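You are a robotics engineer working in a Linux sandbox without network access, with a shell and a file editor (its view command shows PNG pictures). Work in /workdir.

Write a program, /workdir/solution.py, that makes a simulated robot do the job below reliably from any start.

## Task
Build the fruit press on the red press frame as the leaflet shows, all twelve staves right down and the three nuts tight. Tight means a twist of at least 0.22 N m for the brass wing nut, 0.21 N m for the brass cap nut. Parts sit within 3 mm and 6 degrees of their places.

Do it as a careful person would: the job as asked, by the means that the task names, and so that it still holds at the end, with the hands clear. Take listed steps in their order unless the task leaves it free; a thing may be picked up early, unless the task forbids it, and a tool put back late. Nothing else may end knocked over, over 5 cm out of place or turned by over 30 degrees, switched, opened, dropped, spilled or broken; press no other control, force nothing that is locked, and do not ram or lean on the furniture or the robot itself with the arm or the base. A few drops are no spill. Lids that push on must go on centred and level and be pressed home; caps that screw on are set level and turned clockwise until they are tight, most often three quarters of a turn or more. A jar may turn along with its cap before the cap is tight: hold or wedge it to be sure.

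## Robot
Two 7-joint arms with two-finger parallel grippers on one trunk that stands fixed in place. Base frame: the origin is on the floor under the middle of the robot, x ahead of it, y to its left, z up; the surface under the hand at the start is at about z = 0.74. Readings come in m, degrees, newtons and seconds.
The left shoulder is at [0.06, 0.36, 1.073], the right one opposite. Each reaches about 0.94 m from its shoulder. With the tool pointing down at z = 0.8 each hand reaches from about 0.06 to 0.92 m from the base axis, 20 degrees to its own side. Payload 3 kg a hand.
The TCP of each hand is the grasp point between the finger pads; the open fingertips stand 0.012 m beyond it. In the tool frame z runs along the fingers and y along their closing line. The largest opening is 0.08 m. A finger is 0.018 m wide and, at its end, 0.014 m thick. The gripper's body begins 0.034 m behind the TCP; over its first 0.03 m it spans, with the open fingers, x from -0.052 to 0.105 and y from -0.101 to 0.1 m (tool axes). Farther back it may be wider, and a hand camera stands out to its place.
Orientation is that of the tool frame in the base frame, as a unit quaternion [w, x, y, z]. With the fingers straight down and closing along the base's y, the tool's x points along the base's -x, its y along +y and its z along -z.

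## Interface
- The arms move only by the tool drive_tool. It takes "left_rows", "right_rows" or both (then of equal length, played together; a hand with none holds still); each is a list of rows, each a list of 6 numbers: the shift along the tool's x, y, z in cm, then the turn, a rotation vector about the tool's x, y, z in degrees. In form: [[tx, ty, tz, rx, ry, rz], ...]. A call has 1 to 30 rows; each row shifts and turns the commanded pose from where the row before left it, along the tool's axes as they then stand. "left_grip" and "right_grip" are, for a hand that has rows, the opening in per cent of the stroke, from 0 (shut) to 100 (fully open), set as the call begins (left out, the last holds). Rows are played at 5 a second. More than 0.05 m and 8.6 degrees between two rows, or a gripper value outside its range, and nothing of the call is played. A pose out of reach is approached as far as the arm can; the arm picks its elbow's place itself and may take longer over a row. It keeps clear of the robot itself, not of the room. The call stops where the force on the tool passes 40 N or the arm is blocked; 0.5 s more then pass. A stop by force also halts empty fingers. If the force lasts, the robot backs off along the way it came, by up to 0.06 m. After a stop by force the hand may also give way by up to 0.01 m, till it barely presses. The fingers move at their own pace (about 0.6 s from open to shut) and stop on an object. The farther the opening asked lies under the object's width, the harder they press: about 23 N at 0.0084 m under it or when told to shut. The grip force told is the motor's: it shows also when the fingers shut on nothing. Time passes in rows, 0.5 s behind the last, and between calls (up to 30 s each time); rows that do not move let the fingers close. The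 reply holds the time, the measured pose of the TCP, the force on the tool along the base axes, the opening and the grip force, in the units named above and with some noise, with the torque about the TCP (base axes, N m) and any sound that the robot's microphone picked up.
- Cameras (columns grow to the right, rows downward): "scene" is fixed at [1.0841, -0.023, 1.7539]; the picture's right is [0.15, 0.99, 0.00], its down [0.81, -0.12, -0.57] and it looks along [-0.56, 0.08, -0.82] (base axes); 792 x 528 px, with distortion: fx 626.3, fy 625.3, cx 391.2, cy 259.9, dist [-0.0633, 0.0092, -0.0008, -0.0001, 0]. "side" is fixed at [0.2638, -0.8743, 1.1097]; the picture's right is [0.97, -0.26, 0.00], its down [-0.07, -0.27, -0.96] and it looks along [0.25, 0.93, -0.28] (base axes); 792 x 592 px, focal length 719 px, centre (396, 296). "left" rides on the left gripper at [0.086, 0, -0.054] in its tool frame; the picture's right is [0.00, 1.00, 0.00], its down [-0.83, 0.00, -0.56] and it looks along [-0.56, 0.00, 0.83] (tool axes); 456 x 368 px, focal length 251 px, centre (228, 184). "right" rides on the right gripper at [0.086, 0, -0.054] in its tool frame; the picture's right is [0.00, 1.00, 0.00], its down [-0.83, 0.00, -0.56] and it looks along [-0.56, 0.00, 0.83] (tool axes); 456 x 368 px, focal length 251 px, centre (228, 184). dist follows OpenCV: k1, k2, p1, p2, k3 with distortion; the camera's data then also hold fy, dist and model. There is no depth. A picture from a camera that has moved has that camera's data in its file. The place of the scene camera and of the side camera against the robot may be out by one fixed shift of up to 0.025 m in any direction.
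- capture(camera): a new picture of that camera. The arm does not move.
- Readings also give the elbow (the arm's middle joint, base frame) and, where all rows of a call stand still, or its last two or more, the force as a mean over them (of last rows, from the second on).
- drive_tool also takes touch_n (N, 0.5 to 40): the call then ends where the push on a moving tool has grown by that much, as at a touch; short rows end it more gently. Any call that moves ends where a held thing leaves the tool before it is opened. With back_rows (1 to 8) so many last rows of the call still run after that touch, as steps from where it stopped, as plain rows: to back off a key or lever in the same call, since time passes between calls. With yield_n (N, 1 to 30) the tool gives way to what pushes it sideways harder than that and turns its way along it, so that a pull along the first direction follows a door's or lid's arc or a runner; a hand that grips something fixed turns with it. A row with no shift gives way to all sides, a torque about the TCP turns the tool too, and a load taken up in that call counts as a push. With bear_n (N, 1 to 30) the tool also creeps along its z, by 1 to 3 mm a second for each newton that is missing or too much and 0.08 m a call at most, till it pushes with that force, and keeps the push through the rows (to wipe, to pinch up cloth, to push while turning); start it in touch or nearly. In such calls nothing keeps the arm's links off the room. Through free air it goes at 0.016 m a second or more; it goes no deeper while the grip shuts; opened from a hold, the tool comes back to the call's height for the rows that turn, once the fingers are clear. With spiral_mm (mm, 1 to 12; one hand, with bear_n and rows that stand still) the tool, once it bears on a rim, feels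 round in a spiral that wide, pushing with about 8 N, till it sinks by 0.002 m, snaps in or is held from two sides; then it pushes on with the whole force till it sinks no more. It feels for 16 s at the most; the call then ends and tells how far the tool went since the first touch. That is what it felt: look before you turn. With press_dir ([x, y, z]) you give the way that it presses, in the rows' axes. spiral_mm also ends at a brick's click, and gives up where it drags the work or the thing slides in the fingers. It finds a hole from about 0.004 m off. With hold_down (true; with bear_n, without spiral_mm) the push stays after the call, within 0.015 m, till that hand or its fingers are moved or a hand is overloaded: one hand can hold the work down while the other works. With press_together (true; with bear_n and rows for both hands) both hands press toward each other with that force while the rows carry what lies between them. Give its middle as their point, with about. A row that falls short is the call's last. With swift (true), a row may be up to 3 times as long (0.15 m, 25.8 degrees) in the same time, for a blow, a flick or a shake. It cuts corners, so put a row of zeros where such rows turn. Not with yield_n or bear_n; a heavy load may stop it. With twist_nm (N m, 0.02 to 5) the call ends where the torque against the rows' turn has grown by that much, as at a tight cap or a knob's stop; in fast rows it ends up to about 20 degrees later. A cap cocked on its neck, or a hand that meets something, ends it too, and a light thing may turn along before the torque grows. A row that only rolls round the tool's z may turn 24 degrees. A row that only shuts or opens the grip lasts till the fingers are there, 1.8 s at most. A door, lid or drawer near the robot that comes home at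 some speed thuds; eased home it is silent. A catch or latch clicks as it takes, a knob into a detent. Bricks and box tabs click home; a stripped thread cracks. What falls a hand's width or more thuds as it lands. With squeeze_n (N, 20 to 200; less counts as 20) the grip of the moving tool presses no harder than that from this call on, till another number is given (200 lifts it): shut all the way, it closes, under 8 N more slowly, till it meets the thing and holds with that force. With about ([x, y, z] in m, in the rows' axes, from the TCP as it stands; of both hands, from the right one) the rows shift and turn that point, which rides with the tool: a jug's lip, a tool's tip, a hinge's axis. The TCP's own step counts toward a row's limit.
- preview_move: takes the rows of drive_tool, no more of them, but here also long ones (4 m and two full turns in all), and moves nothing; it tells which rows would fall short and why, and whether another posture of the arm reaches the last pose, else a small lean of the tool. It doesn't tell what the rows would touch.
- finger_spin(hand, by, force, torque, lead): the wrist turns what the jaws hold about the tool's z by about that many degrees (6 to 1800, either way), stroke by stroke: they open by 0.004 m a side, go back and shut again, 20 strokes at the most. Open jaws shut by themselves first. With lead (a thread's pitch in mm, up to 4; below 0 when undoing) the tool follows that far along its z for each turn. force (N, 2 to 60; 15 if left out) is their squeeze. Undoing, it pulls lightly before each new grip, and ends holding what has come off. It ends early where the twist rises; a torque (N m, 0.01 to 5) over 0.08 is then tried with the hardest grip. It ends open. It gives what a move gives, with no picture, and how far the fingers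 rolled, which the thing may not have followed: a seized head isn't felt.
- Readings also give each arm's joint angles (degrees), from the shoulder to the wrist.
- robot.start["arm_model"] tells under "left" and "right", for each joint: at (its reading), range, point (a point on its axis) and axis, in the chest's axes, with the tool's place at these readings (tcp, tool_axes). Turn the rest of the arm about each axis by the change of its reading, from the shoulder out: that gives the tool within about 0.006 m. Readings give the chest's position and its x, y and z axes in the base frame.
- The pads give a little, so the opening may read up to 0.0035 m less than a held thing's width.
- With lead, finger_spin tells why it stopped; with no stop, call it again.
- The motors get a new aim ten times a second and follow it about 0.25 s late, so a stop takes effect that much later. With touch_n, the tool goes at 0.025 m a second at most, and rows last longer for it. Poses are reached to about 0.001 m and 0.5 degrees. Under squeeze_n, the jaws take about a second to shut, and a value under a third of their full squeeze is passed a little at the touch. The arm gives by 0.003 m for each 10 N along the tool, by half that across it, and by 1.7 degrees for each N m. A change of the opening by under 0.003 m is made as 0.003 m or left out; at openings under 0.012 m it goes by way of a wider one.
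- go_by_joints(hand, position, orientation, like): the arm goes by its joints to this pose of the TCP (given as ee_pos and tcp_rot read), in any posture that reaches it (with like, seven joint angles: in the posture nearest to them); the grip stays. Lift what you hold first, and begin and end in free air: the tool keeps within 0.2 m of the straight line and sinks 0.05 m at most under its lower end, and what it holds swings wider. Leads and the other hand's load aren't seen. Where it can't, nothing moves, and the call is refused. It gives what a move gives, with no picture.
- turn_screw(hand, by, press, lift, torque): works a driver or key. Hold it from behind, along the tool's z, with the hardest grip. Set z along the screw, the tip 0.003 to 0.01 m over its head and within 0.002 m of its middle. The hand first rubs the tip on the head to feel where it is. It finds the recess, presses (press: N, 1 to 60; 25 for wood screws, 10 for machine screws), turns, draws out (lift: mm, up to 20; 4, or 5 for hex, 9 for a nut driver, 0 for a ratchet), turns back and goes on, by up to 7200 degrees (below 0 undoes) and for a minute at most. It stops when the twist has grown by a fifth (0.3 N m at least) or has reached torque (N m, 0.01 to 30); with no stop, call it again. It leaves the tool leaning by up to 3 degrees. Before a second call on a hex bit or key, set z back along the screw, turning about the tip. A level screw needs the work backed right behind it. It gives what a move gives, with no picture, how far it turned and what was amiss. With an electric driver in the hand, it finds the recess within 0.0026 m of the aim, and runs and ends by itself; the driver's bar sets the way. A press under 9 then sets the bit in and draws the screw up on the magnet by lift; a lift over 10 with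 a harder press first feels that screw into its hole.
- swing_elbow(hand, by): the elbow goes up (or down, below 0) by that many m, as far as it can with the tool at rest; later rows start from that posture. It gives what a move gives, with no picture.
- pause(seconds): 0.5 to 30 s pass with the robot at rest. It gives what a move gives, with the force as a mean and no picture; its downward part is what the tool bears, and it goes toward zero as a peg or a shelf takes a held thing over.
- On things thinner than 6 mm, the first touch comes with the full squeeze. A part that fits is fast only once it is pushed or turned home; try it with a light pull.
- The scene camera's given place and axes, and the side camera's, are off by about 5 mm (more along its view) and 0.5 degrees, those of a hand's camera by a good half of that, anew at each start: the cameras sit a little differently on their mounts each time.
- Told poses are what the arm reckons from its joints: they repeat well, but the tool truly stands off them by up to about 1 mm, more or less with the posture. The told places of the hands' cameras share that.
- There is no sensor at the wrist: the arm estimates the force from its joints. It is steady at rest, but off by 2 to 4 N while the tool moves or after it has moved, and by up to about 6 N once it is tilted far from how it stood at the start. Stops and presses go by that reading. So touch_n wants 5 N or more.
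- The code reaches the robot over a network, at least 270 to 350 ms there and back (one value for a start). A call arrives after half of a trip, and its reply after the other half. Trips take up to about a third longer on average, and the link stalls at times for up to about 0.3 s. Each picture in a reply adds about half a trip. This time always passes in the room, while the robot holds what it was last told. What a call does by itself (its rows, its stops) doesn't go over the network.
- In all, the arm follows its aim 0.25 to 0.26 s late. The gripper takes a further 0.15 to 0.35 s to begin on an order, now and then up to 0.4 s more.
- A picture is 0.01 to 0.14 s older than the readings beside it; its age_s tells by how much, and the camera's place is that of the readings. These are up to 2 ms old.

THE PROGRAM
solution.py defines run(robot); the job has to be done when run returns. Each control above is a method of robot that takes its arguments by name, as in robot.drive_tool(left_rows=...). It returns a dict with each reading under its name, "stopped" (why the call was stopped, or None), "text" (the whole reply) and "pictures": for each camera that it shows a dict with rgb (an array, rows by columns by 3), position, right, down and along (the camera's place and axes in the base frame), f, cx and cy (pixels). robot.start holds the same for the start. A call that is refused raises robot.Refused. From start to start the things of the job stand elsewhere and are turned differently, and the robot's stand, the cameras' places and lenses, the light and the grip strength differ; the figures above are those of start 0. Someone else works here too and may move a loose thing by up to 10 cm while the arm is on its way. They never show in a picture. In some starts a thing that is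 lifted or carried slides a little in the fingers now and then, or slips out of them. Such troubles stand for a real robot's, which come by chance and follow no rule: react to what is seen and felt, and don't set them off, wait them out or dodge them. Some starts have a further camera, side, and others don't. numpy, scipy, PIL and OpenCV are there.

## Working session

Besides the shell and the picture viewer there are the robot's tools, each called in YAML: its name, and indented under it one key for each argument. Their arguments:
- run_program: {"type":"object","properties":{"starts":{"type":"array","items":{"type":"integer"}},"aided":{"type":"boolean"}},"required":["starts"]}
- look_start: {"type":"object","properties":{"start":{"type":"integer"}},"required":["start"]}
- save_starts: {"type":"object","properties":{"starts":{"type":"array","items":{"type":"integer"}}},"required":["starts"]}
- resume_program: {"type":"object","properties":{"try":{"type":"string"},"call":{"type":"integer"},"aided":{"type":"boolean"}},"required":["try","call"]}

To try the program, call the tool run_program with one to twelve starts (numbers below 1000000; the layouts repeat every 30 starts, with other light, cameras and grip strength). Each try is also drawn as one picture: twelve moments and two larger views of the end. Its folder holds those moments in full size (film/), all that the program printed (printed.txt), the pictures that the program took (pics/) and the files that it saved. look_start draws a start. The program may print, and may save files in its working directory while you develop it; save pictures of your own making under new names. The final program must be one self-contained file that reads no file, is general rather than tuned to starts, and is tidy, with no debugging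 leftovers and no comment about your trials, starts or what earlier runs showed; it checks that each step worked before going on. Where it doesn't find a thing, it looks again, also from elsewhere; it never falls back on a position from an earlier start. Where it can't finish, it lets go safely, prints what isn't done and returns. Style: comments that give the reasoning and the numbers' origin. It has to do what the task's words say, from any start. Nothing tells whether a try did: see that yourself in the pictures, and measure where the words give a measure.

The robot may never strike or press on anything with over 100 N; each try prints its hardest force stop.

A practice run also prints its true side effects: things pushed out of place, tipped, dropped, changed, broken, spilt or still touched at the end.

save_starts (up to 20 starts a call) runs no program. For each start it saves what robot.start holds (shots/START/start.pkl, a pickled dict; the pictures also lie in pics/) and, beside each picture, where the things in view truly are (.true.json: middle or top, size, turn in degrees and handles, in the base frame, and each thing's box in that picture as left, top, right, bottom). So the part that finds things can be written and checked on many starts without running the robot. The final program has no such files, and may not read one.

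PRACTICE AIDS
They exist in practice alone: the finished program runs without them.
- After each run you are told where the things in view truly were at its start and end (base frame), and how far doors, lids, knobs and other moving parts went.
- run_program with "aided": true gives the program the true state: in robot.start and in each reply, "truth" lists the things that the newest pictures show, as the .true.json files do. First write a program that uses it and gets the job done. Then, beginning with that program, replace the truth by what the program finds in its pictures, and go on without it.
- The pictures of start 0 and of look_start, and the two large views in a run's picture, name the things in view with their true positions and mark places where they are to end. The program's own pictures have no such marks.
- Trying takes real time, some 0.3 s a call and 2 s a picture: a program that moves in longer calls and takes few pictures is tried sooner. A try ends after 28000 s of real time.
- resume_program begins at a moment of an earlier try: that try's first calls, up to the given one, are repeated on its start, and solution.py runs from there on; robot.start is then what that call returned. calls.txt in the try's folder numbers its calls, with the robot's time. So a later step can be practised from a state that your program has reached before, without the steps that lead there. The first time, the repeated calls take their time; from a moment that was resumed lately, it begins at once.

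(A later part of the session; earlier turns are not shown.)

```bash
cd /workdir; cat src/g_hands.py
```

```text
# --------------------------------------------------------------------------
# Taking a part up, setting it down and fitting it in.
# --------------------------------------------------------------------------

DEAR = 1.0      # a grip of this price comes within 3 mm of something, or near a joint's end


@dataclasses.dataclass
class Plan:
    arm: Arm
    grip: Grip
    goal: np.ndarray
    first: float        # the price of taking the part
    total: float        # and of putting it at its goal as well


class Hands(Bench):
    def __init__(self, robot):
        super().__init__(robot)
        self.trying = []        # the tool's pose in the grip that is being tried
        self.missed = []        # and in those that ended in trouble

    # ---- planning

    def price(self, arm, pose, gap, things, back=Z, out=None):
        """What a pose of the hand costs, come to along back and from high above, and left by
        the shift out: 0 if it is easy, 1 or so near a joint's end or an obstacle, or infinite."""
        skin = apply(pose, np.vstack([arm.skin, finger_skin(round(gap, 3))]))
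        # A few of the hand's points rule most poses out at little cost.
        if pose[2, 2] > -0.45 or skin[:, 2].min() < self.table - MM or any(
                clearance(skin[::every], 0.0, things, MM) < 0.5 * MM for every in (11, 1)):
            return np.inf
        start = arm.natural(pose)
        if start is None:
            return np.inf
        across = ramp(arm.sign * (self.frame.pose[1, 3] - pose[1, 3]), 0.05, 0.35)
        tried = sum(norm(place_of(pose) - place_of(other)) < 0.02 and norm(rotvec_of(inv(pose) @ other)) < 20
                    for other in self.missed)
        price = 0.6 * (across + tried) + (0.2 * abs(start[6] - arm.limits[6].mean()) + 0.4 * abs(start[4])) / 180
        # Each way is traced up to the height at which a stave passes over the posts.
        room, slack = 0.008, arm.slack(start)
        highs = np.arange(0.04, max(0.05, self.table + 0.33 - pose[2, 3]), 0.04)
        for way in [HOVER * back] + ([] if out is None else [out]):
            joints = start
            for move in [way * share for share in np.linspace(0, 1, int(norm(way) / 0.015) + 2)] + [way + high * Z for high in highs]:
                station = shift(*move) @ pose
                joints = arm.solve(station, joints, 8)
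                slack = min(slack, arm.slack(joints) + 4)
                if slack < 6:
                    return np.inf
                room = clearance(*arm.balls(station, joints, gap, False), things, room)
                if room < 0.5 * MM:
                    return np.inf
        return float(price + ramp(slack, 25, 6) + 2 * ramp(room, 0.008, 0.0) ** 2)

    def passes(self, thing, things, *ways, give=MM):
        """Whether a thing can be shifted by these ways in turn without running into the others."""
        skin = thing.skin
        least = min(clearance(skin, 0.0, things, 2 * MM), 2 * MM) - give
        for way in ways:
            if clearance(np.vstack(np.linspace(skin, skin + way, int(norm(way) / 0.005) + 2)), 0.0, things, 2 * MM) < least:
                return False
            skin = skin + way
        return True

    def ways_out(self, thing, things):
        """The shortest few shifts that free a part, if it can't be lifted straight up."""
        if thing.kind == "stave" and tilt_of(thing.pose) < 40:      # it stands, or leans in a slot
            return [0.04 * thing.pose[:3, 2]] * (tilt_of(thing.pose) > 3)
        if self.passes(thing, things, 0.2 * Z):
            return []
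        ways = (way for far in (10, 20, 40, 70, 100) for rise in (3, far) for way in ring(far, rise) * MM)
        return list(itertools.islice((way for way in ways if self.passes(thing, things, way, 0.2 * Z)), 3))

    def reaches(self, thing, grips, things):
        """Yields (price, arm, grip) for the grips that an arm can get to, the cheap ones
        first. Dear grips are only worked out when the cheaper ones are used up."""
        waiting = []
        for grip in sorted(grips, key=lambda grip: grip.price):
            while waiting and waiting[0][0] < grip.price + 0.3:
                yield waiting.pop(0)
            tool = thing.pose @ grip.pose
            for arm in self.arms:
                price = grip.price + self.price(arm, tool, grip.opening, things, grip.back(tool), grip.out)
                if price < np.inf:
                    waiting.append((price + 0.15 * (arm is not self.active), arm, grip))
            waiting.sort(key=lambda pick: pick[0])
        yield from waiting

    def picks(self, thing, grips, things):
        """The same for taking a thing up. Failing a way out it is just pulled, and may work itself free."""
        if ways := self.ways_out(thing, things):
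            grips = ([dataclasses.replace(grip, out=way) for grip in grips for way in ways]
                     + [dataclasses.replace(grip, price=grip.price + 2 * DEAR) for grip in grips])
        return self.reaches(thing, grips, things)

    def effort(self, thing, things):
        """The price of taking a thing from among these things, in whatever way."""
        return next(self.picks(thing, all_grips(thing), things), [np.inf])[0]

    def plan(self, thing, grips, goals_for):
        """A cheap choice of arm, grip and goal, or None. goals_for(grip) gives poses with their prices."""
        things, known, best = self.others(thing), {}, None
        for first, arm, grip in self.picks(thing, grips, things):
            if (best and (first > best.total or len(known) > 120)) or len(known) > 1500:
                break
            for goal, extra in goals_for(grip):
                tool = goal @ grip.pose
                key = arm.side, grip.slant, tuple(np.round(tool, 3).ravel())
                if key not in known:
                    known[key] = self.price(arm, tool, grip.width + 0.01, things, grip.back(tool), HOVER * Z if grip.slant else None)
                if first + known[key] + extra < (best.total if best else np.inf):
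                    best = Plan(arm, grip, goal, first, first + known[key] + extra)
        return best

    def free_spots(self, thing):
        """Bare places beyond the racks, two on each side, from which an arm can take
        the thing to its seat. The table's edge is 0.25 m before the frame."""
        able = [arm for arm in self.arms if arm.stretch(place_of(thing.seat)) < REACH]
        radius, spots = thing.radius, []
        for side in (1, -1):
            rated = []
            for x, y in itertools.product(np.arange(-0.17, 0.14, 0.05), (0.33, 0.38, 0.43, 0.48, 0.53)):
                place = apply(self.frame.pose, (x, side * y, 0))
                room = clearance(np.array([place + 0.005 * Z]), 0.0, self.others(thing), radius + 0.09)
                # An arm is most at ease 0.45 m from its shoulder.
                strain = min((abs(arm.stretch(place) - 0.45) for arm in able), default=1.0)
                if (room > radius + 0.01 and x - radius > -0.22 and strain < REACH - 0.47
                        and (norm(place - thing.middle) > 0.06 or not thing.upright)):
                    rated.append((0.3 * strain - room + 0.1 * y, place))
            spots += [place for _, place in sorted(rated, key=lambda item: item[0])[:2]]
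        return spots

    def plan_setting_out(self, thing):
        """A plan that puts a part on a bare place, where it is easily taken again,
        and swings it toward upright on the way."""
        spots, others = self.free_spots(thing), self.others(thing)
        now = 0.8 * (not thing.upright) + (tilt_of(thing.pose) > 115)
        grips = []
        for grip in all_grips(thing):
            # A rough grip makes an unsure swing, and mere moves, one after another, lead nowhere.
            left = landing(thing.kind, inv(grip.pose))[0]
            doubt = 0.3 * grip.rough if left < now else 0.7 * thing.moves
            grips.append(dataclasses.replace(grip, price=grip.price + left + doubt))

        @functools.cache
        def next_swing(k, heading):
            """A part put on its side is taken again by a hand that leans over its top."""
            if thing.kind == "wing nut":
                tool = flat(*spots[k], heading + 90) @ WING_NUT_LYING @ RAISING_GRIPS[1].pose
            else:
                tool = hand_pose(spots[k] + 0.04 * Z, heading, -48)
            return min(2.0, *(self.price(arm, tool, 0.054, others) for arm in self.arms))

        def goals_for(grip):
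            left, pose = landing(thing.kind, inv(grip.pose))
            for k, yaw in itertools.product(range(len(spots)), range(0, 360, 45)):
                goal = flat(*spots[k], yaw) @ pose
                heading = 15 * round(np.degrees(np.arctan2(goal[1, 2], goal[0, 2])) / 15)
                yield goal, (left >= 0.8 and next_swing(k, heading)) + 0.3 * norm(spots[k] - thing.middle)

        return self.plan(thing, grips, goals_for)

    def plan_dragging(self, thing):
        """A plan that slides a part along under the shut fingers' tips, to where it has more room."""
        things, ways = self.others(thing), []

        def room(way):
            over = thing.middle + way + np.outer((0.0, 0.04, 0.08, 0.14, 0.2), Z)
            return np.mean([clearance(point[None], 0.0, things, 0.13) for point in over])

        for along in ring(0.02, 0, 24):
            free = itertools.takewhile(lambda way: (thing.middle + way)[0] > self.frame.pose[0, 3] - 0.19
                                       and self.passes(thing, things, way, give=4 * MM), np.outer(range(1, 8), along))
            gains = [(room(way) - room(0 * way) - 0.07 * norm(way), way) for way in free]
            ways += [(gain, way) for gain, way in gains if 0.004 < gain >= max(gains, key=lambda item: item[0])[0]
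                     or 0.004 < gain and abs(norm(way) - 0.04) < MM]
        stances = (grip for *_, grip in self.reaches(thing, fingertips_on(thing), things))
        grips = [dataclasses.replace(grip, price=grip.price + 3 - 40 * gain, out=way)
                 for grip in itertools.islice(stances, 16) for gain, way in ways]
        for price, arm, grip in self.reaches(thing, grips, things):
            return Plan(arm, grip, shift(*grip.out) @ thing.pose, price, price)
        return None

    # ---- taking

    def take(self, thing):
        """Gets a part into a hand, held so that it can go to its seat; gives the plan. A part
        that lies badly is first set out, and one that can't be gripped is first dragged."""
        part = PARTS[thing.kind]
        goals = [(thing.seat @ turn(Z * yaw), 0.0) for yaw in range(0, 360, part.period)]
        for _ in range(12):
            plan = self.plan(thing, part.grips, lambda grip: goals)
            if plan and plan.first < (DEAR if thing.kind in SMALL or not thing.upright else 3 * DEAR):
                detour = None
            else:
                detour = self.plan_setting_out(thing)
            if plan and not (detour and detour.first + 0.3 < plan.first):
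                if self.pick(thing, plan):
                    return plan
            elif not (detour and detour.first < 3.5 * DEAR) and (slide := self.plan_dragging(thing)):
                self.drag(thing, slide)
            elif detour:
                self.set_out(thing, detour)
            else:
                raise Stuck(f"no hand can take the {thing.kind} to its seat")
        raise Trouble(f"the {thing.kind} could not be got ready")

    def approach(self, thing, plan):
        """Looks from close by, then brings the fingers to the thing; False if it is not
        where the plan had it, so that a new plan is needed."""
        arm, grip = plan.arm, plan.grip
        planned = thing.pose @ grip.pose
        self.trying = [planned]
        say('pick' if grip.opening else 'drag', thing.kind, arm.side, f'{plan.first:.2f}/{plan.total:.2f} rough {grip.rough} slant {grip.slant} lean {180 - tilt_of(planned):.0f} yaw {yaw_of(planned @ FINGERS_DOWN):.0f} -> {yaw_of(plan.goal @ grip.pose @ FINGERS_DOWN):.0f} tilt {tilt_of(thing.pose):.0f} -> {tilt_of(plan.goal):.0f}', '' if grip.out is None else grip.out / MM)  #DEV
        self.travel(arm, shift(*grip.back(planned) * HOVER) @ planned, grip.opening)
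        view = arm.look()
        if view.share(thing, self.others(thing)) > 0.3 and not self.spot(thing, [view], 0.15):
            self.search(thing)
            return False
        tool = thing.pose @ grip.pose
        moved, back = inv(planned) @ tool, grip.back(tool)
        if (norm(place_of(moved)) > 0.006 or norm(rotvec_of(moved)) > 8
                or self.price(arm, tool, grip.opening, self.others(thing), back, grip.out) > plan.first + DEAR):
            return False
        arm.follow(between(arm.pose, shift(*back * 0.03) @ tool, 0.01, 4.0), rest=1)
        arm.follow(between(arm.pose, tool, 0.005), touch_n=TOUCH)
        if norm(place_of(inv(arm.pose) @ tool)) > 0.002:
            say('missed', place_of(inv(arm.pose) @ tool) / MM, arm.force, arm.stopped)  #DEV
            arm.slide(back * HOVER, 0.012)
            raise Trouble(f"the fingers met something on their way to the {thing.kind}")
        return True

    def pick(self, thing, plan):
        """Grips a thing and lifts it; False if a new plan is needed."""
        if not self.approach(thing, plan):
            return False
        arm, grip = plan.arm, plan.grip
        miss, back = place_of(inv(arm.pose) @ thing.pose @ grip.pose), grip.back(arm.pose)
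        arm.set_grip(0.0)
        say('grasp', miss / MM, 'gap', arm.gap, f'of {grip.width:.4f}', arm.force, arm.reply[arm.side + '_grasp_force'])  #DEV
        if not grip.fits(arm.gap):
            arm.set_grip(grip.opening)
            arm.slide(back * HOVER, 0.012)
            raise Trouble(f"the {thing.kind} could not be gripped")
        # The shutting fingers have centred the part between them.
        arm.load, arm.hold, arm.held_gap = thing, shift(miss[0], 0, miss[2]) @ inv(grip.pose), arm.gap
        thing.home = thing.pose
        if grip.out is not None:
            arm.slide(grip.out, 0.006, rest=1)
        else:
            arm.slide(back * (HOVER if grip.slant else 0.03), 0.012, rest=0)
        return True

    def drag(self, thing, plan):
        """The pads have more friction on a part than the table has, if not by much: it may lag."""
        if not self.approach(thing, plan):
            return
        arm = plan.arm
        bearing = {"bear_n": 10, "press_dir": (-arm.pose[2, :3]).tolist()}
        arm.drive([STILL] * 5, **bearing)
        arm.slide(plan.grip.out, 0.005, rest=1, **bearing)
        say('dragged', (place_of(arm.pose) - place_of(plan.goal @ plan.grip.pose)) / MM, arm.force, arm.stopped)  #DEV
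        arm.slide(HOVER * Z, 0.012)
        self.missed += self.trying
        thing.pose = plan.goal
        if not self.spot(thing, [arm.look()], 0.1):
            self.search(thing)

    def check_hold(self, arm, view):
        """Measures how the load sits in the fingers, and tells how far that has
        changed. It can slide along the pads and turn between them, but hardly
        move in other ways."""
        thing, camera, fingers = arm.load, inv(arm.mount), view.blockers([])

        def fitted(hold):
            fit = Fit([(view, thing.shape, lambda x: camera @ nudge(x) @ hold, fingers)],
                      (2.0, 0.7, 1.0, 1.5, 3.0, 2.0), (4, 3, 2, 1.5))
            return fit.match, nudge(fit.x) @ hold

        match, hold = fitted(arm.hold)
        first = match  #DEV
        offsets, tried = lattice(0.012, 0, 0.015, step=0.7 * MM), []
        for pitch in sorted({*range(-30, 31, 3), *range(-9, 10)}):
            turned = turn(Y * pitch) @ hold
            total, count = view.scan(thing.shape, camera @ turned, offsets @ camera[:3, :3].T, fingers)
            tried.append((total.max() / (count + 10), shift(*offsets[total.argmax()]) @ turned))
        slid = max((fitted(start) for _, start in sorted(tried, key=lambda item: -item[0])[:4]), key=lambda item: item[0])
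        if slid[0] > match + 0.05:
            match, hold = slid
        change = hold @ inv(arm.hold)
        say('hold', thing.kind, mmdeg(change), f'match {first:.2f} {match:.2f} gap {arm.gap}')  #DEV
        arm.hold, thing.pose = hold, arm.pose @ hold
        return norm(place_of(change)) + norm(rotvec_of(change)) * MM

    # ---- putting down

    def release(self, arm, clearance_each_side=0.006, back=Z):
        arm.load = None
        arm.set_grip(min(STROKE, arm.gap + 2 * clearance_each_side))
        arm.slide(HOVER * back, 0.015)

    def set_down(self, arm, goal, back=Z):
        """Lets the load go at a pose on the table or in a rack."""
        thing, tool = arm.load, goal @ inv(arm.hold)
        self.travel(arm, lifted(tool, HOVER))
        arm.follow(between(arm.pose, lifted(tool, 0.02), 0.01) + between(lifted(tool, 0.02), lifted(tool, 0.5 * MM), 0.004), touch_n=TOUCH)
        say('set down', mmdeg(inv(tool) @ arm.pose)[:3], arm.force, arm.stopped)  #DEV
        if arm.pose[2, 3] - tool[2, 3] > 0.012:
            raise Trouble(f"something is in the way of the {thing.kind}")
        self.release(arm, 0.009, back)

    def set_out(self, thing, plan):
        """Takes a part to its bare place. There a look shows how it sits in the fingers by now."""
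        if not self.pick(thing, plan):
            return
        arm, grip = plan.arm, plan.grip
        spot = plan.goal @ inv(landing(thing.kind, inv(grip.pose))[1])
        self.travel(arm, lifted(plan.goal @ grip.pose, HOVER))
        self.check_hold(arm, arm.look())
        left, pose = landing(thing.kind, arm.hold)
        say('landing', round(left, 2), f'tilt {tilt_of(pose):.0f} lean {180 - tilt_of(pose @ inv(arm.hold)):.0f}')  #DEV
        self.set_down(arm, spot @ pose, grip.back(spot @ pose @ inv(arm.hold)))
        thing.moves += 1
        self.adopt(thing, thing)
        if left < 0.8:
            thing.pose = flat(*thing.pose[:2, 3], self.table, yaw_of(thing.pose))
        if not self.spot(thing, [arm.look()], 0.08):
            self.search(thing)

    # ---- fitting in

    def aim(self, view, thing):
        """Where the thing's seat is in the picture that also shows the thing: the
        errors of camera and arm are then the same for both, and drop out."""
        guide = {"cage": self.frame, "head": self.frame, "stave": self.all_of("cage")[0]}.get(thing.kind)
        hiding = self.others(guide)
        if guide is None:
            guide = Thing("stud", lifted(thing.seat, PARTS[thing.kind].entry * MM))
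            hiding = [other for other in hiding if other.kind not in ("frame", "head")]
        fit = Fit([(view, guide.shape, lambda x: inv(view.camera) @ at_mm(*x) @ guide.pose, view.blockers(hiding))],
                  (1.5, 1.5, 0.4))
        say('aim', fit.x, fit.doubt, round(fit.match, 2), fit.count)  #DEV
        return at_mm(*fit.x[:2]) if fit.match > 0.4 and fit.count > 15 else np.eye(4)

    def lower(self, arm, goal):
        """Lowers the load till it bears on something; tells how far over goal that is.
        A stop comes 0.25 s late, so it goes slowly where it may meet something, and it
        aims 10 mm too deep, since the arm gives before it feels the touch."""
        height, entry, rows = (arm.load.pose[2, 3] - goal[2, 3]) / MM, PARTS[arm.load.kind].entry, []
        while height > -10:
            step = 5.0 if 8 < height < entry - 4 else 1.8
            rows.append([*(arm.pose[2, :3] * -step / 10), 0, 0, 0])
            height -= step
        arm.drive(rows + [STILL], touch_n=TOUCH)
        say('lowered', mmdeg(inv(goal) @ arm.load.pose), arm.force, arm.stopped)  #DEV
        return arm.load.pose[2, 3] - goal[2, 3]

    def fit_in(self, arm, goal, proud=0.0):
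        """Brings the load over goal and lowers it till it stands proud of that by
        no more than given. Gives the goal as the arm has found it."""
        thing = arm.load
        entry = PARTS[thing.kind].entry * MM
        # From 25 mm over the entry the camera sees in under the load. A stave waits
        # 15 mm further out, where its foot shows against the tray, not against wood.
        aside = 0.015 * unit((place_of(goal) - place_of(self.frame.pose))[:2]) if thing.kind == "stave" else (0, 0)
        for tries in range(5):
            self.travel(arm, shift(*aside, entry + 0.025) @ goal @ inv(arm.hold))
            view = arm.look()
            if self.check_hold(arm, view) > 0.008:
                continue
            found = self.aim(view, thing) @ goal
            tool = found @ inv(arm.hold)
            arm.follow(between(arm.pose, lifted(tool, entry + 0.02), 0.008, 2.0)
                       + between(lifted(tool, entry + 0.02), lifted(tool, entry + 0.005), 0.008))
            short = self.lower(arm, lifted(found, proud))
            if short > 0.0025 and tries:
                arm.drive([STILL] * 3, bear_n=8, spiral_mm=3)
                say('spiral', mmdeg(inv(found) @ thing.pose), arm.stopped)  #DEV
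                short = self.lower(arm, lifted(found, proud))
            # It may seem too deep if it has been pushed up between the fingers.
            if -0.008 < short < 0.0025:
                return found
            arm.slide((found[2, 3] + entry + 0.025 - thing.pose[2, 3]) * Z, 0.008)
        raise Trouble(f"the {thing.kind} does not go into its place")

    def let_go(self):
        """After trouble: a loose load goes back where it came from, or failing that
        straight down, and the hand rises clear."""
        arm = self.active
        if arm is None:
            return
        if arm.load and arm.load.state == "loose":
            thing = arm.load
            try:
                self.set_down(arm, thing.home)
                thing.pose = thing.home
            except Trouble:
                if arm.load:
                    arm.slide((self.table - thing.skin[:, 2].min()) * Z, 0.005, touch_n=TOUCH)
                    thing.state = "lost"
        self.release(arm)
```

```bash
cd /workdir; cat src/h_press.py; cat dev/harness.py
```

```text
# --------------------------------------------------------------------------
# The leaflet's steps.
# --------------------------------------------------------------------------

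# All three threads have a lead of 1.25 mm, and a nut takes hold 7.7 mm over its seat.
LEAD, NUT_RISE = 1.25 * MM / 360, 7.7 * MM
SEATING = NUT_RISE / LEAD       # degrees from there to the seat
TIGHT = {"wing nut": 0.22, "cap nut": 0.21}
TWIST_NOISE = 0.085             # N m: the arm's estimate scatters by this from move to move
# A weak grip slips round the smooth cap nut at about the mark. Under that twist the nut
# creeps on, 0.4 degrees a second for each N m, and holds 0.025 N m more for each degree:
# so it gains a hundredth in each step, as a step lasts a good second.
CREEP = 0.01


class Press(Hands):
    def build(self):
        if not self.attempt(self.survey):
            return
        self.give_seats()
        for later, kinds in ((("cage", "stave"), ("cage", "stave")),
                             (("head",), ("head", "collar", "wing nut", "handle", "cap nut"))):
            self.attempt(self.clear_away, later)
            for kind in kinds:
                # A part that can't be got at now may be once its like are out of the way.
                waiting = self.all_of(kind)
                for _ in range(2):
                    waiting = [thing for thing in waiting
                               if not self.attempt(self.screw_on if kind in TIGHT else self.put_in, thing)]
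                if waiting:
                    return

    def attempt(self, step, *arguments):
        """Does a step, and tells whether it got done. After trouble it lets
        go, looks round and begins the step anew, unless it is stuck again."""
        patience = 8
        while patience > 0:
            try:
                step(*arguments)
                save(self)  #DEV
                return True
            except Trouble as trouble:
                print(f"Trouble: {trouble}.")
                say('TROUBLE', str(trouble)[:200])  #DEV
                save(self)  #DEV
                patience -= 4 if isinstance(trouble, Stuck) else 1
            self.missed += self.trying
            self.trying = []
            with contextlib.suppress(Trouble):
                self.let_go()
            with contextlib.suppress(Trouble):
                if self.frame:
                    self.review()
            save(self)  #DEV
        return False

    def give_seats(self):
        """Like parts share out their seats so that the ways are short, and within one arm's reach."""
        def way(start, end):
            stretch = min(max(arm.stretch(start), arm.stretch(end)) for arm in self.arms)
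            return norm(end - start) ** 2 + 100 * max(0.0, stretch - REACH + 0.05) ** 2

        for kind, part in PARTS.items():
            things, seats = self.all_of(kind), [self.frame.pose @ seat for seat in part.seats]
            ways = [[way(thing.middle, place_of(seat)) for seat in seats] for thing in things]
            for k, seat in zip(*optimize.linear_sum_assignment(ways)):
                things[k].seat = seats[seat]

    def clear_away(self, kinds):
        """Sets out the small parts that will be hard to get at once these kinds are built in."""
        for thing in [thing for kind in SMALL for thing in self.all_of(kind, "loose")]:
            for _ in range(4):
                later = self.effort(thing, [Thing(other.kind, other.seat) if other.kind in kinds else other
                                            for other in self.others(thing)])
                plan = later > DEAR and self.effort(thing, self.others(thing)) < later - 0.2 and self.plan_setting_out(thing)
                say('clear?', thing.kind, f'later {later:.2f}', plan and round(plan.first, 2))  #DEV
                if not plan:
                    break
                self.set_out(thing, plan)

    def inspect(self, arm, thing, poses, state):
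        """Looks whether a thing that was let go is at one of the poses, within the
        3 mm that the job allows; if not, it counts as lost."""
        view, others = arm.look(), self.others(thing)
        seen = match_edges(thing.kind, [view], others, poses, 0.004, 2)
        off = norm(place_of(seen.pose) - place_of(poses[0]))
        say('inspect', thing.kind, mmdeg(inv(poses[0]) @ seen.pose), f'e{seen.edges:.2f} c{seen.colour:.2f}')  #DEV
        if not seen.convincing or off > 0.003:
            thing.state = "lost"
            raise Trouble(f"the {thing.kind} is not in its place")
        thing.pose, thing.state = flat(*place_of(poses[0]), yaw_of(seen.pose)), state

    def fell_in(self, thing):
        """Whether a part turns out to be in a free seat of its kind; if so, it keeps that one."""
        for other in self.all_of(thing.kind, "loose"):
            off = inv(other.seat) @ thing.pose
            if norm(place_of(off)) < 0.003 and tilt_of(off) < 5 and abs(wrap(yaw_of(off), PARTS[thing.kind].period)) < 8:
                thing.seat, other.seat, thing.state = other.seat, thing.seat, "built in"
                return True
        return False

    def put_in(self, thing):
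        if thing.state == "lost":
            self.search(thing)
        if self.fell_in(thing):
            return
        plan = self.take(thing)
        self.fit_in(plan.arm, plan.goal)
        self.release(plan.arm)
        self.inspect(plan.arm, thing, [plan.goal], "built in")

    # ---- the nuts

    def screw_on(self, nut):
        if nut.state == "lost":
            self.search(nut)
        if nut.arm and norm(place_of(nut.pose) - place_of(self.nut_pose(nut, 0))) < 0.005:
            nut.state = "started"
        if nut.state == "loose":
            self.start_nut(nut)
        self.tighten(nut)

    def start_nut(self, nut):
        """Sets a nut on its stud and turns it under light pressure till it holds."""
        plan = self.take(nut)
        arm, goal = plan.arm, plan.goal
        for _ in range(3):
            # The wrist winds back beforehand, so that the first stroke is a long one.
            self.travel(arm, lifted(goal @ inv(arm.hold), PARTS[nut.kind].entry * MM + 0.025))
            goal = goal @ turn(Z * -arm.roll(10 - arm.roll_room(-1)))
            seat = self.fit_in(arm, goal, NUT_RISE)
            turned = arm.roll(min(235.0, arm.roll_room()), 8.5, bear_n=5)
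            # A light pull: a nut that has taken hold keeps the hand from rising.
            low = arm.pose[2, 3]
            arm.slide(0.007 * Z, 0.001, touch_n=7)
            risen = arm.pose[2, 3] - low
            say('started', nut.kind, f'turned {turned:.0f} z {(low - seat[2, 3] + arm.hold[2, 3] * -1) / MM:.2f} risen {risen / MM:.2f}', arm.force, arm.stopped)  #DEV
            if arm.stopped and risen < 0.004:
                nut.state, nut.seat, nut.arm, nut.turned, nut.twists = "started", seat, arm, turned, []
                self.release(arm, 0.02)
                return
        raise Trouble(f"the {nut.kind} does not take its thread")

    def nut_pose(self, nut, yaw):
        return flat(*place_of(nut.seat), yaw) @ shift(z=max(0.0, NUT_RISE - nut.turned * LEAD))

    def grip_nut(self, arm, nut):
        """Shuts the fingers on a nut, with the TCP put back on the stud's axis first."""
        grip = PARTS[nut.kind].grips[0]
        nut.pose = self.nut_pose(nut, yaw_of(arm.pose @ FINGERS_DOWN))
        arm.follow(between(arm.pose, nut.pose @ grip.pose, 0.005), touch_n=TOUCH if arm.pose[2, 3] > nut.pose[2, 3] + 0.03 else None)
        arm.set_grip(0.0)
        if not grip.fits(arm.gap):
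            raise Trouble(f"the {nut.kind} could not be gripped on its stud")

    def tighten(self, nut):
        """Runs a nut down in long strokes, then in short steps till the twist is
        surely over what is asked."""
        arm, grip = nut.arm, PARTS[nut.kind].grips[0]
        period, wide = (180, 0.056) if nut.kind == "wing nut" else (36, 0.04)
        self.travel(arm, lifted(self.nut_pose(nut, yaw_of(arm.pose @ FINGERS_DOWN)) @ grip.pose, HOVER), wide)
        yaws = yaw_of(arm.pose @ FINGERS_DOWN) + np.arange(-period / 2, period / 2, 9)
        self.inspect(arm, nut, [self.nut_pose(nut, yaw) for yaw in yaws], "started")
        arm.roll(-wrap(yaw_of(nut.pose) - yaw_of(arm.pose @ FINGERS_DOWN), period))
        self.grip_nut(arm, nut)
        while not self.is_tight(nut):
            if len(nut.twists) > 400:
                raise Trouble(f"the {nut.kind} does not get tight")
            if arm.roll_room() < 10:
                arm.set_grip(wide)
                arm.roll(-(arm.roll_room(-1) // period) * period, 24.0)
                self.grip_nut(arm, nut)
            far = SEATING - 220 - nut.turned
            early = bool(nut.twists) and nut.twists[-1][1] > 0.45
            if far < 10 or early:
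                nut.turned += arm.roll(6.0, rest=0)
            else:
                nut.turned += arm.roll(min(far, arm.roll_room()), twist_nm=0.6)
            nut.twists.append((nut.turned, arm.torque[2]))
            say(f'turn {nut.turned:.0f} T {arm.torque[2]:.2f} F', arm.force, arm.gap, arm.stopped)  #DEV
            if abs(nut.turned - SEATING + 220) < 5: save(self)  #DEV
        self.release(arm, 0.012)
        yaws = yaw_of(arm.pose @ FINGERS_DOWN) + np.arange(-period / 2, period / 2, 9)
        self.inspect(arm, nut, [self.nut_pose(nut, yaw) for yaw in yaws], "built in")

    def is_tight(self, nut):
        """Whether the last readings of the twist, less those of the nut running free
        and less three times their scatter, make 1.4 times the mark."""
        free = [twist for turned, twist in nut.twists[:-1] if turned < SEATING - 80]
        if len(free) < 3:
            return False
        counts = np.arange(1, len(nut.twists) + 1)
        means = np.cumsum([twist for _, twist in nut.twists[::-1]]) / counts - np.mean(free)
        sure = means - 3 * TWIST_NOISE * np.sqrt(1 / counts + 1 / len(free))
        return bool((sure * (1 + CREEP * counts) > 1.4 * TIGHT[nut.kind]).any())


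def run(robot):
    press = Press(robot)
    press = begin(robot, Press)  #DEV
    press.build()
    for arm in press.arms:
        with contextlib.suppress(Trouble):
            press.park(arm)
    left = [thing.kind for thing in press.things if thing.state not in ("fixed", "built in")]
    if left or len(press.all_of("cap nut", "built in")) < 1:
        print("Not done:", ", ".join(left) or "the whole press")
    else:
        print("The press is built.")


# ---------------- dev harness ----------------
import pickle, os, time as _time
np.set_printoptions(precision=2, suppress=True, linewidth=200)
RESUME=None
class Proxy:
    def __init__(s, robot, start, n=0): s.r=robot; s.start=start; s.Refused=robot.Refused; s.n=n; s.t=0; s.shop=None; s.log=open('log.txt','w')
    def __getattr__(s, name):
        f=getattr(s.r,name)
        def g(**k):
            s.n+=1; r=f(**k); s.t=r.get('time',s.t)
            kk={a:(len(b) if a.endswith('rows') else b) for a,b in k.items()}
            side='left' if 'left_rows' in k or 'left' in(k.get('hand'),k.get('camera')) else 'right'
            print(s.n,s.t,name,kk,r.get(side+'_ee_pos'),'gap',r.get(side+'_finger_gap'),'F',r.get(side+'_force'),'T',r.get(side+'_ft_torque'),r.get('stopped'),'|',[l for l in r['text'].split('\n') if not l.startswith(('left','right','chest','time','stopped','taken'))],file=s.log,flush=True)
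            if name=='capture' and s.shop:
                a=s.shop.arms[side=='right']
                pickle.dump(dict(side=side,tool=a.pose,gap=a.gap,mount=a.mount,hold=a.hold,load=s.shop.things.index(a.load) if a.load else None,things=[(t.kind,t.pose,t.state) for t in s.shop.things],pic=r['pictures'][side]),open(f'view{s.n:04d}.pkl','wb'))
            return r
        return g
SAY=open('say.txt','w')
def say(*a): print(f'[{PX.n} {PX.t:.0f}s]',*[x[x.find(':')+2:][17:50] if isinstance(x,str) and x.startswith('stopped') else ' '.join(str(np.round(x,1)).split()) if isinstance(x,np.ndarray) else x for x in a],flush=True,file=SAY)
def mmdeg(T): return np.r_[place_of(T)/MM,rotvec_of(T)]
def save(shop):
    idx=lambda t: None if t is None else shop.things.index(t)
    pickle.dump(dict(start={k:v for k,v in PX.start.items() if k!='pictures'},things=[{k:v and v.side if k=='arm' else v for k,v in t.__dict__.items() if k!='shape'} for t in shop.things],frame=idx(shop.frame),table=shop.table,active=shop.active and shop.active.side,
        arms=[(a.mount,a.hold,idx(a.load),{k:v for k,v in a.reply.items() if k!='pictures'}) for a in shop.arms]),open(f'state{PX.n:04d}.pkl','wb'))
def begin(robot, cls, resume=None):
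    global PX
    resume=resume or (RESUME if robot.start['time']>1 else None)
    if resume:
        class cls(cls):
            def attempt(s,f,*a):
                if f.__name__=='survey' or (a and getattr(a[0],'state','')=='built in') or (f.__name__=='clear_away' and not s.all_of(a[0][-1],'loose')): return True
                return super().attempt(f,*a)
            def give_seats(s): pass
    if not resume:
        PX=Proxy(robot,robot.start); shop=PX.shop=cls(PX); return shop
    d=pickle.load(open(f'/workdir/runs/{resume[0]}/state{resume[1]:04d}.pkl','rb'))
    PX=Proxy(robot,d['start'],resume[1]); shop=PX.shop=cls(PX); shop.things=[]
    for t in d['things']:
        o=Thing(t['kind'],t['pose']); t.pop('rating',0); o.__dict__.update(t); shop.things.append(o); o.arm=shop.arms[t['arm']=='right'] if t.get('arm') else None
    shop.frame=shop.things[d['frame']]; shop.table=d['table']; shop.active=shop.arms[d['active']=='right']
    for a,(m,h,l,r) in zip(shop.arms,d['arms']):
        a.mount,a.hold,a.load=m,h,None if l is None else shop.things[l]; a.read(r)
    return shop
def steps(s,*fs):
    import traceback
    try:
        for f in fs: f();save(s);say('done',f.__name__)
    except Exception:
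        say(traceback.format_exc());save(s);print('FAILED',traceback.format_exc().splitlines()[-1])
```

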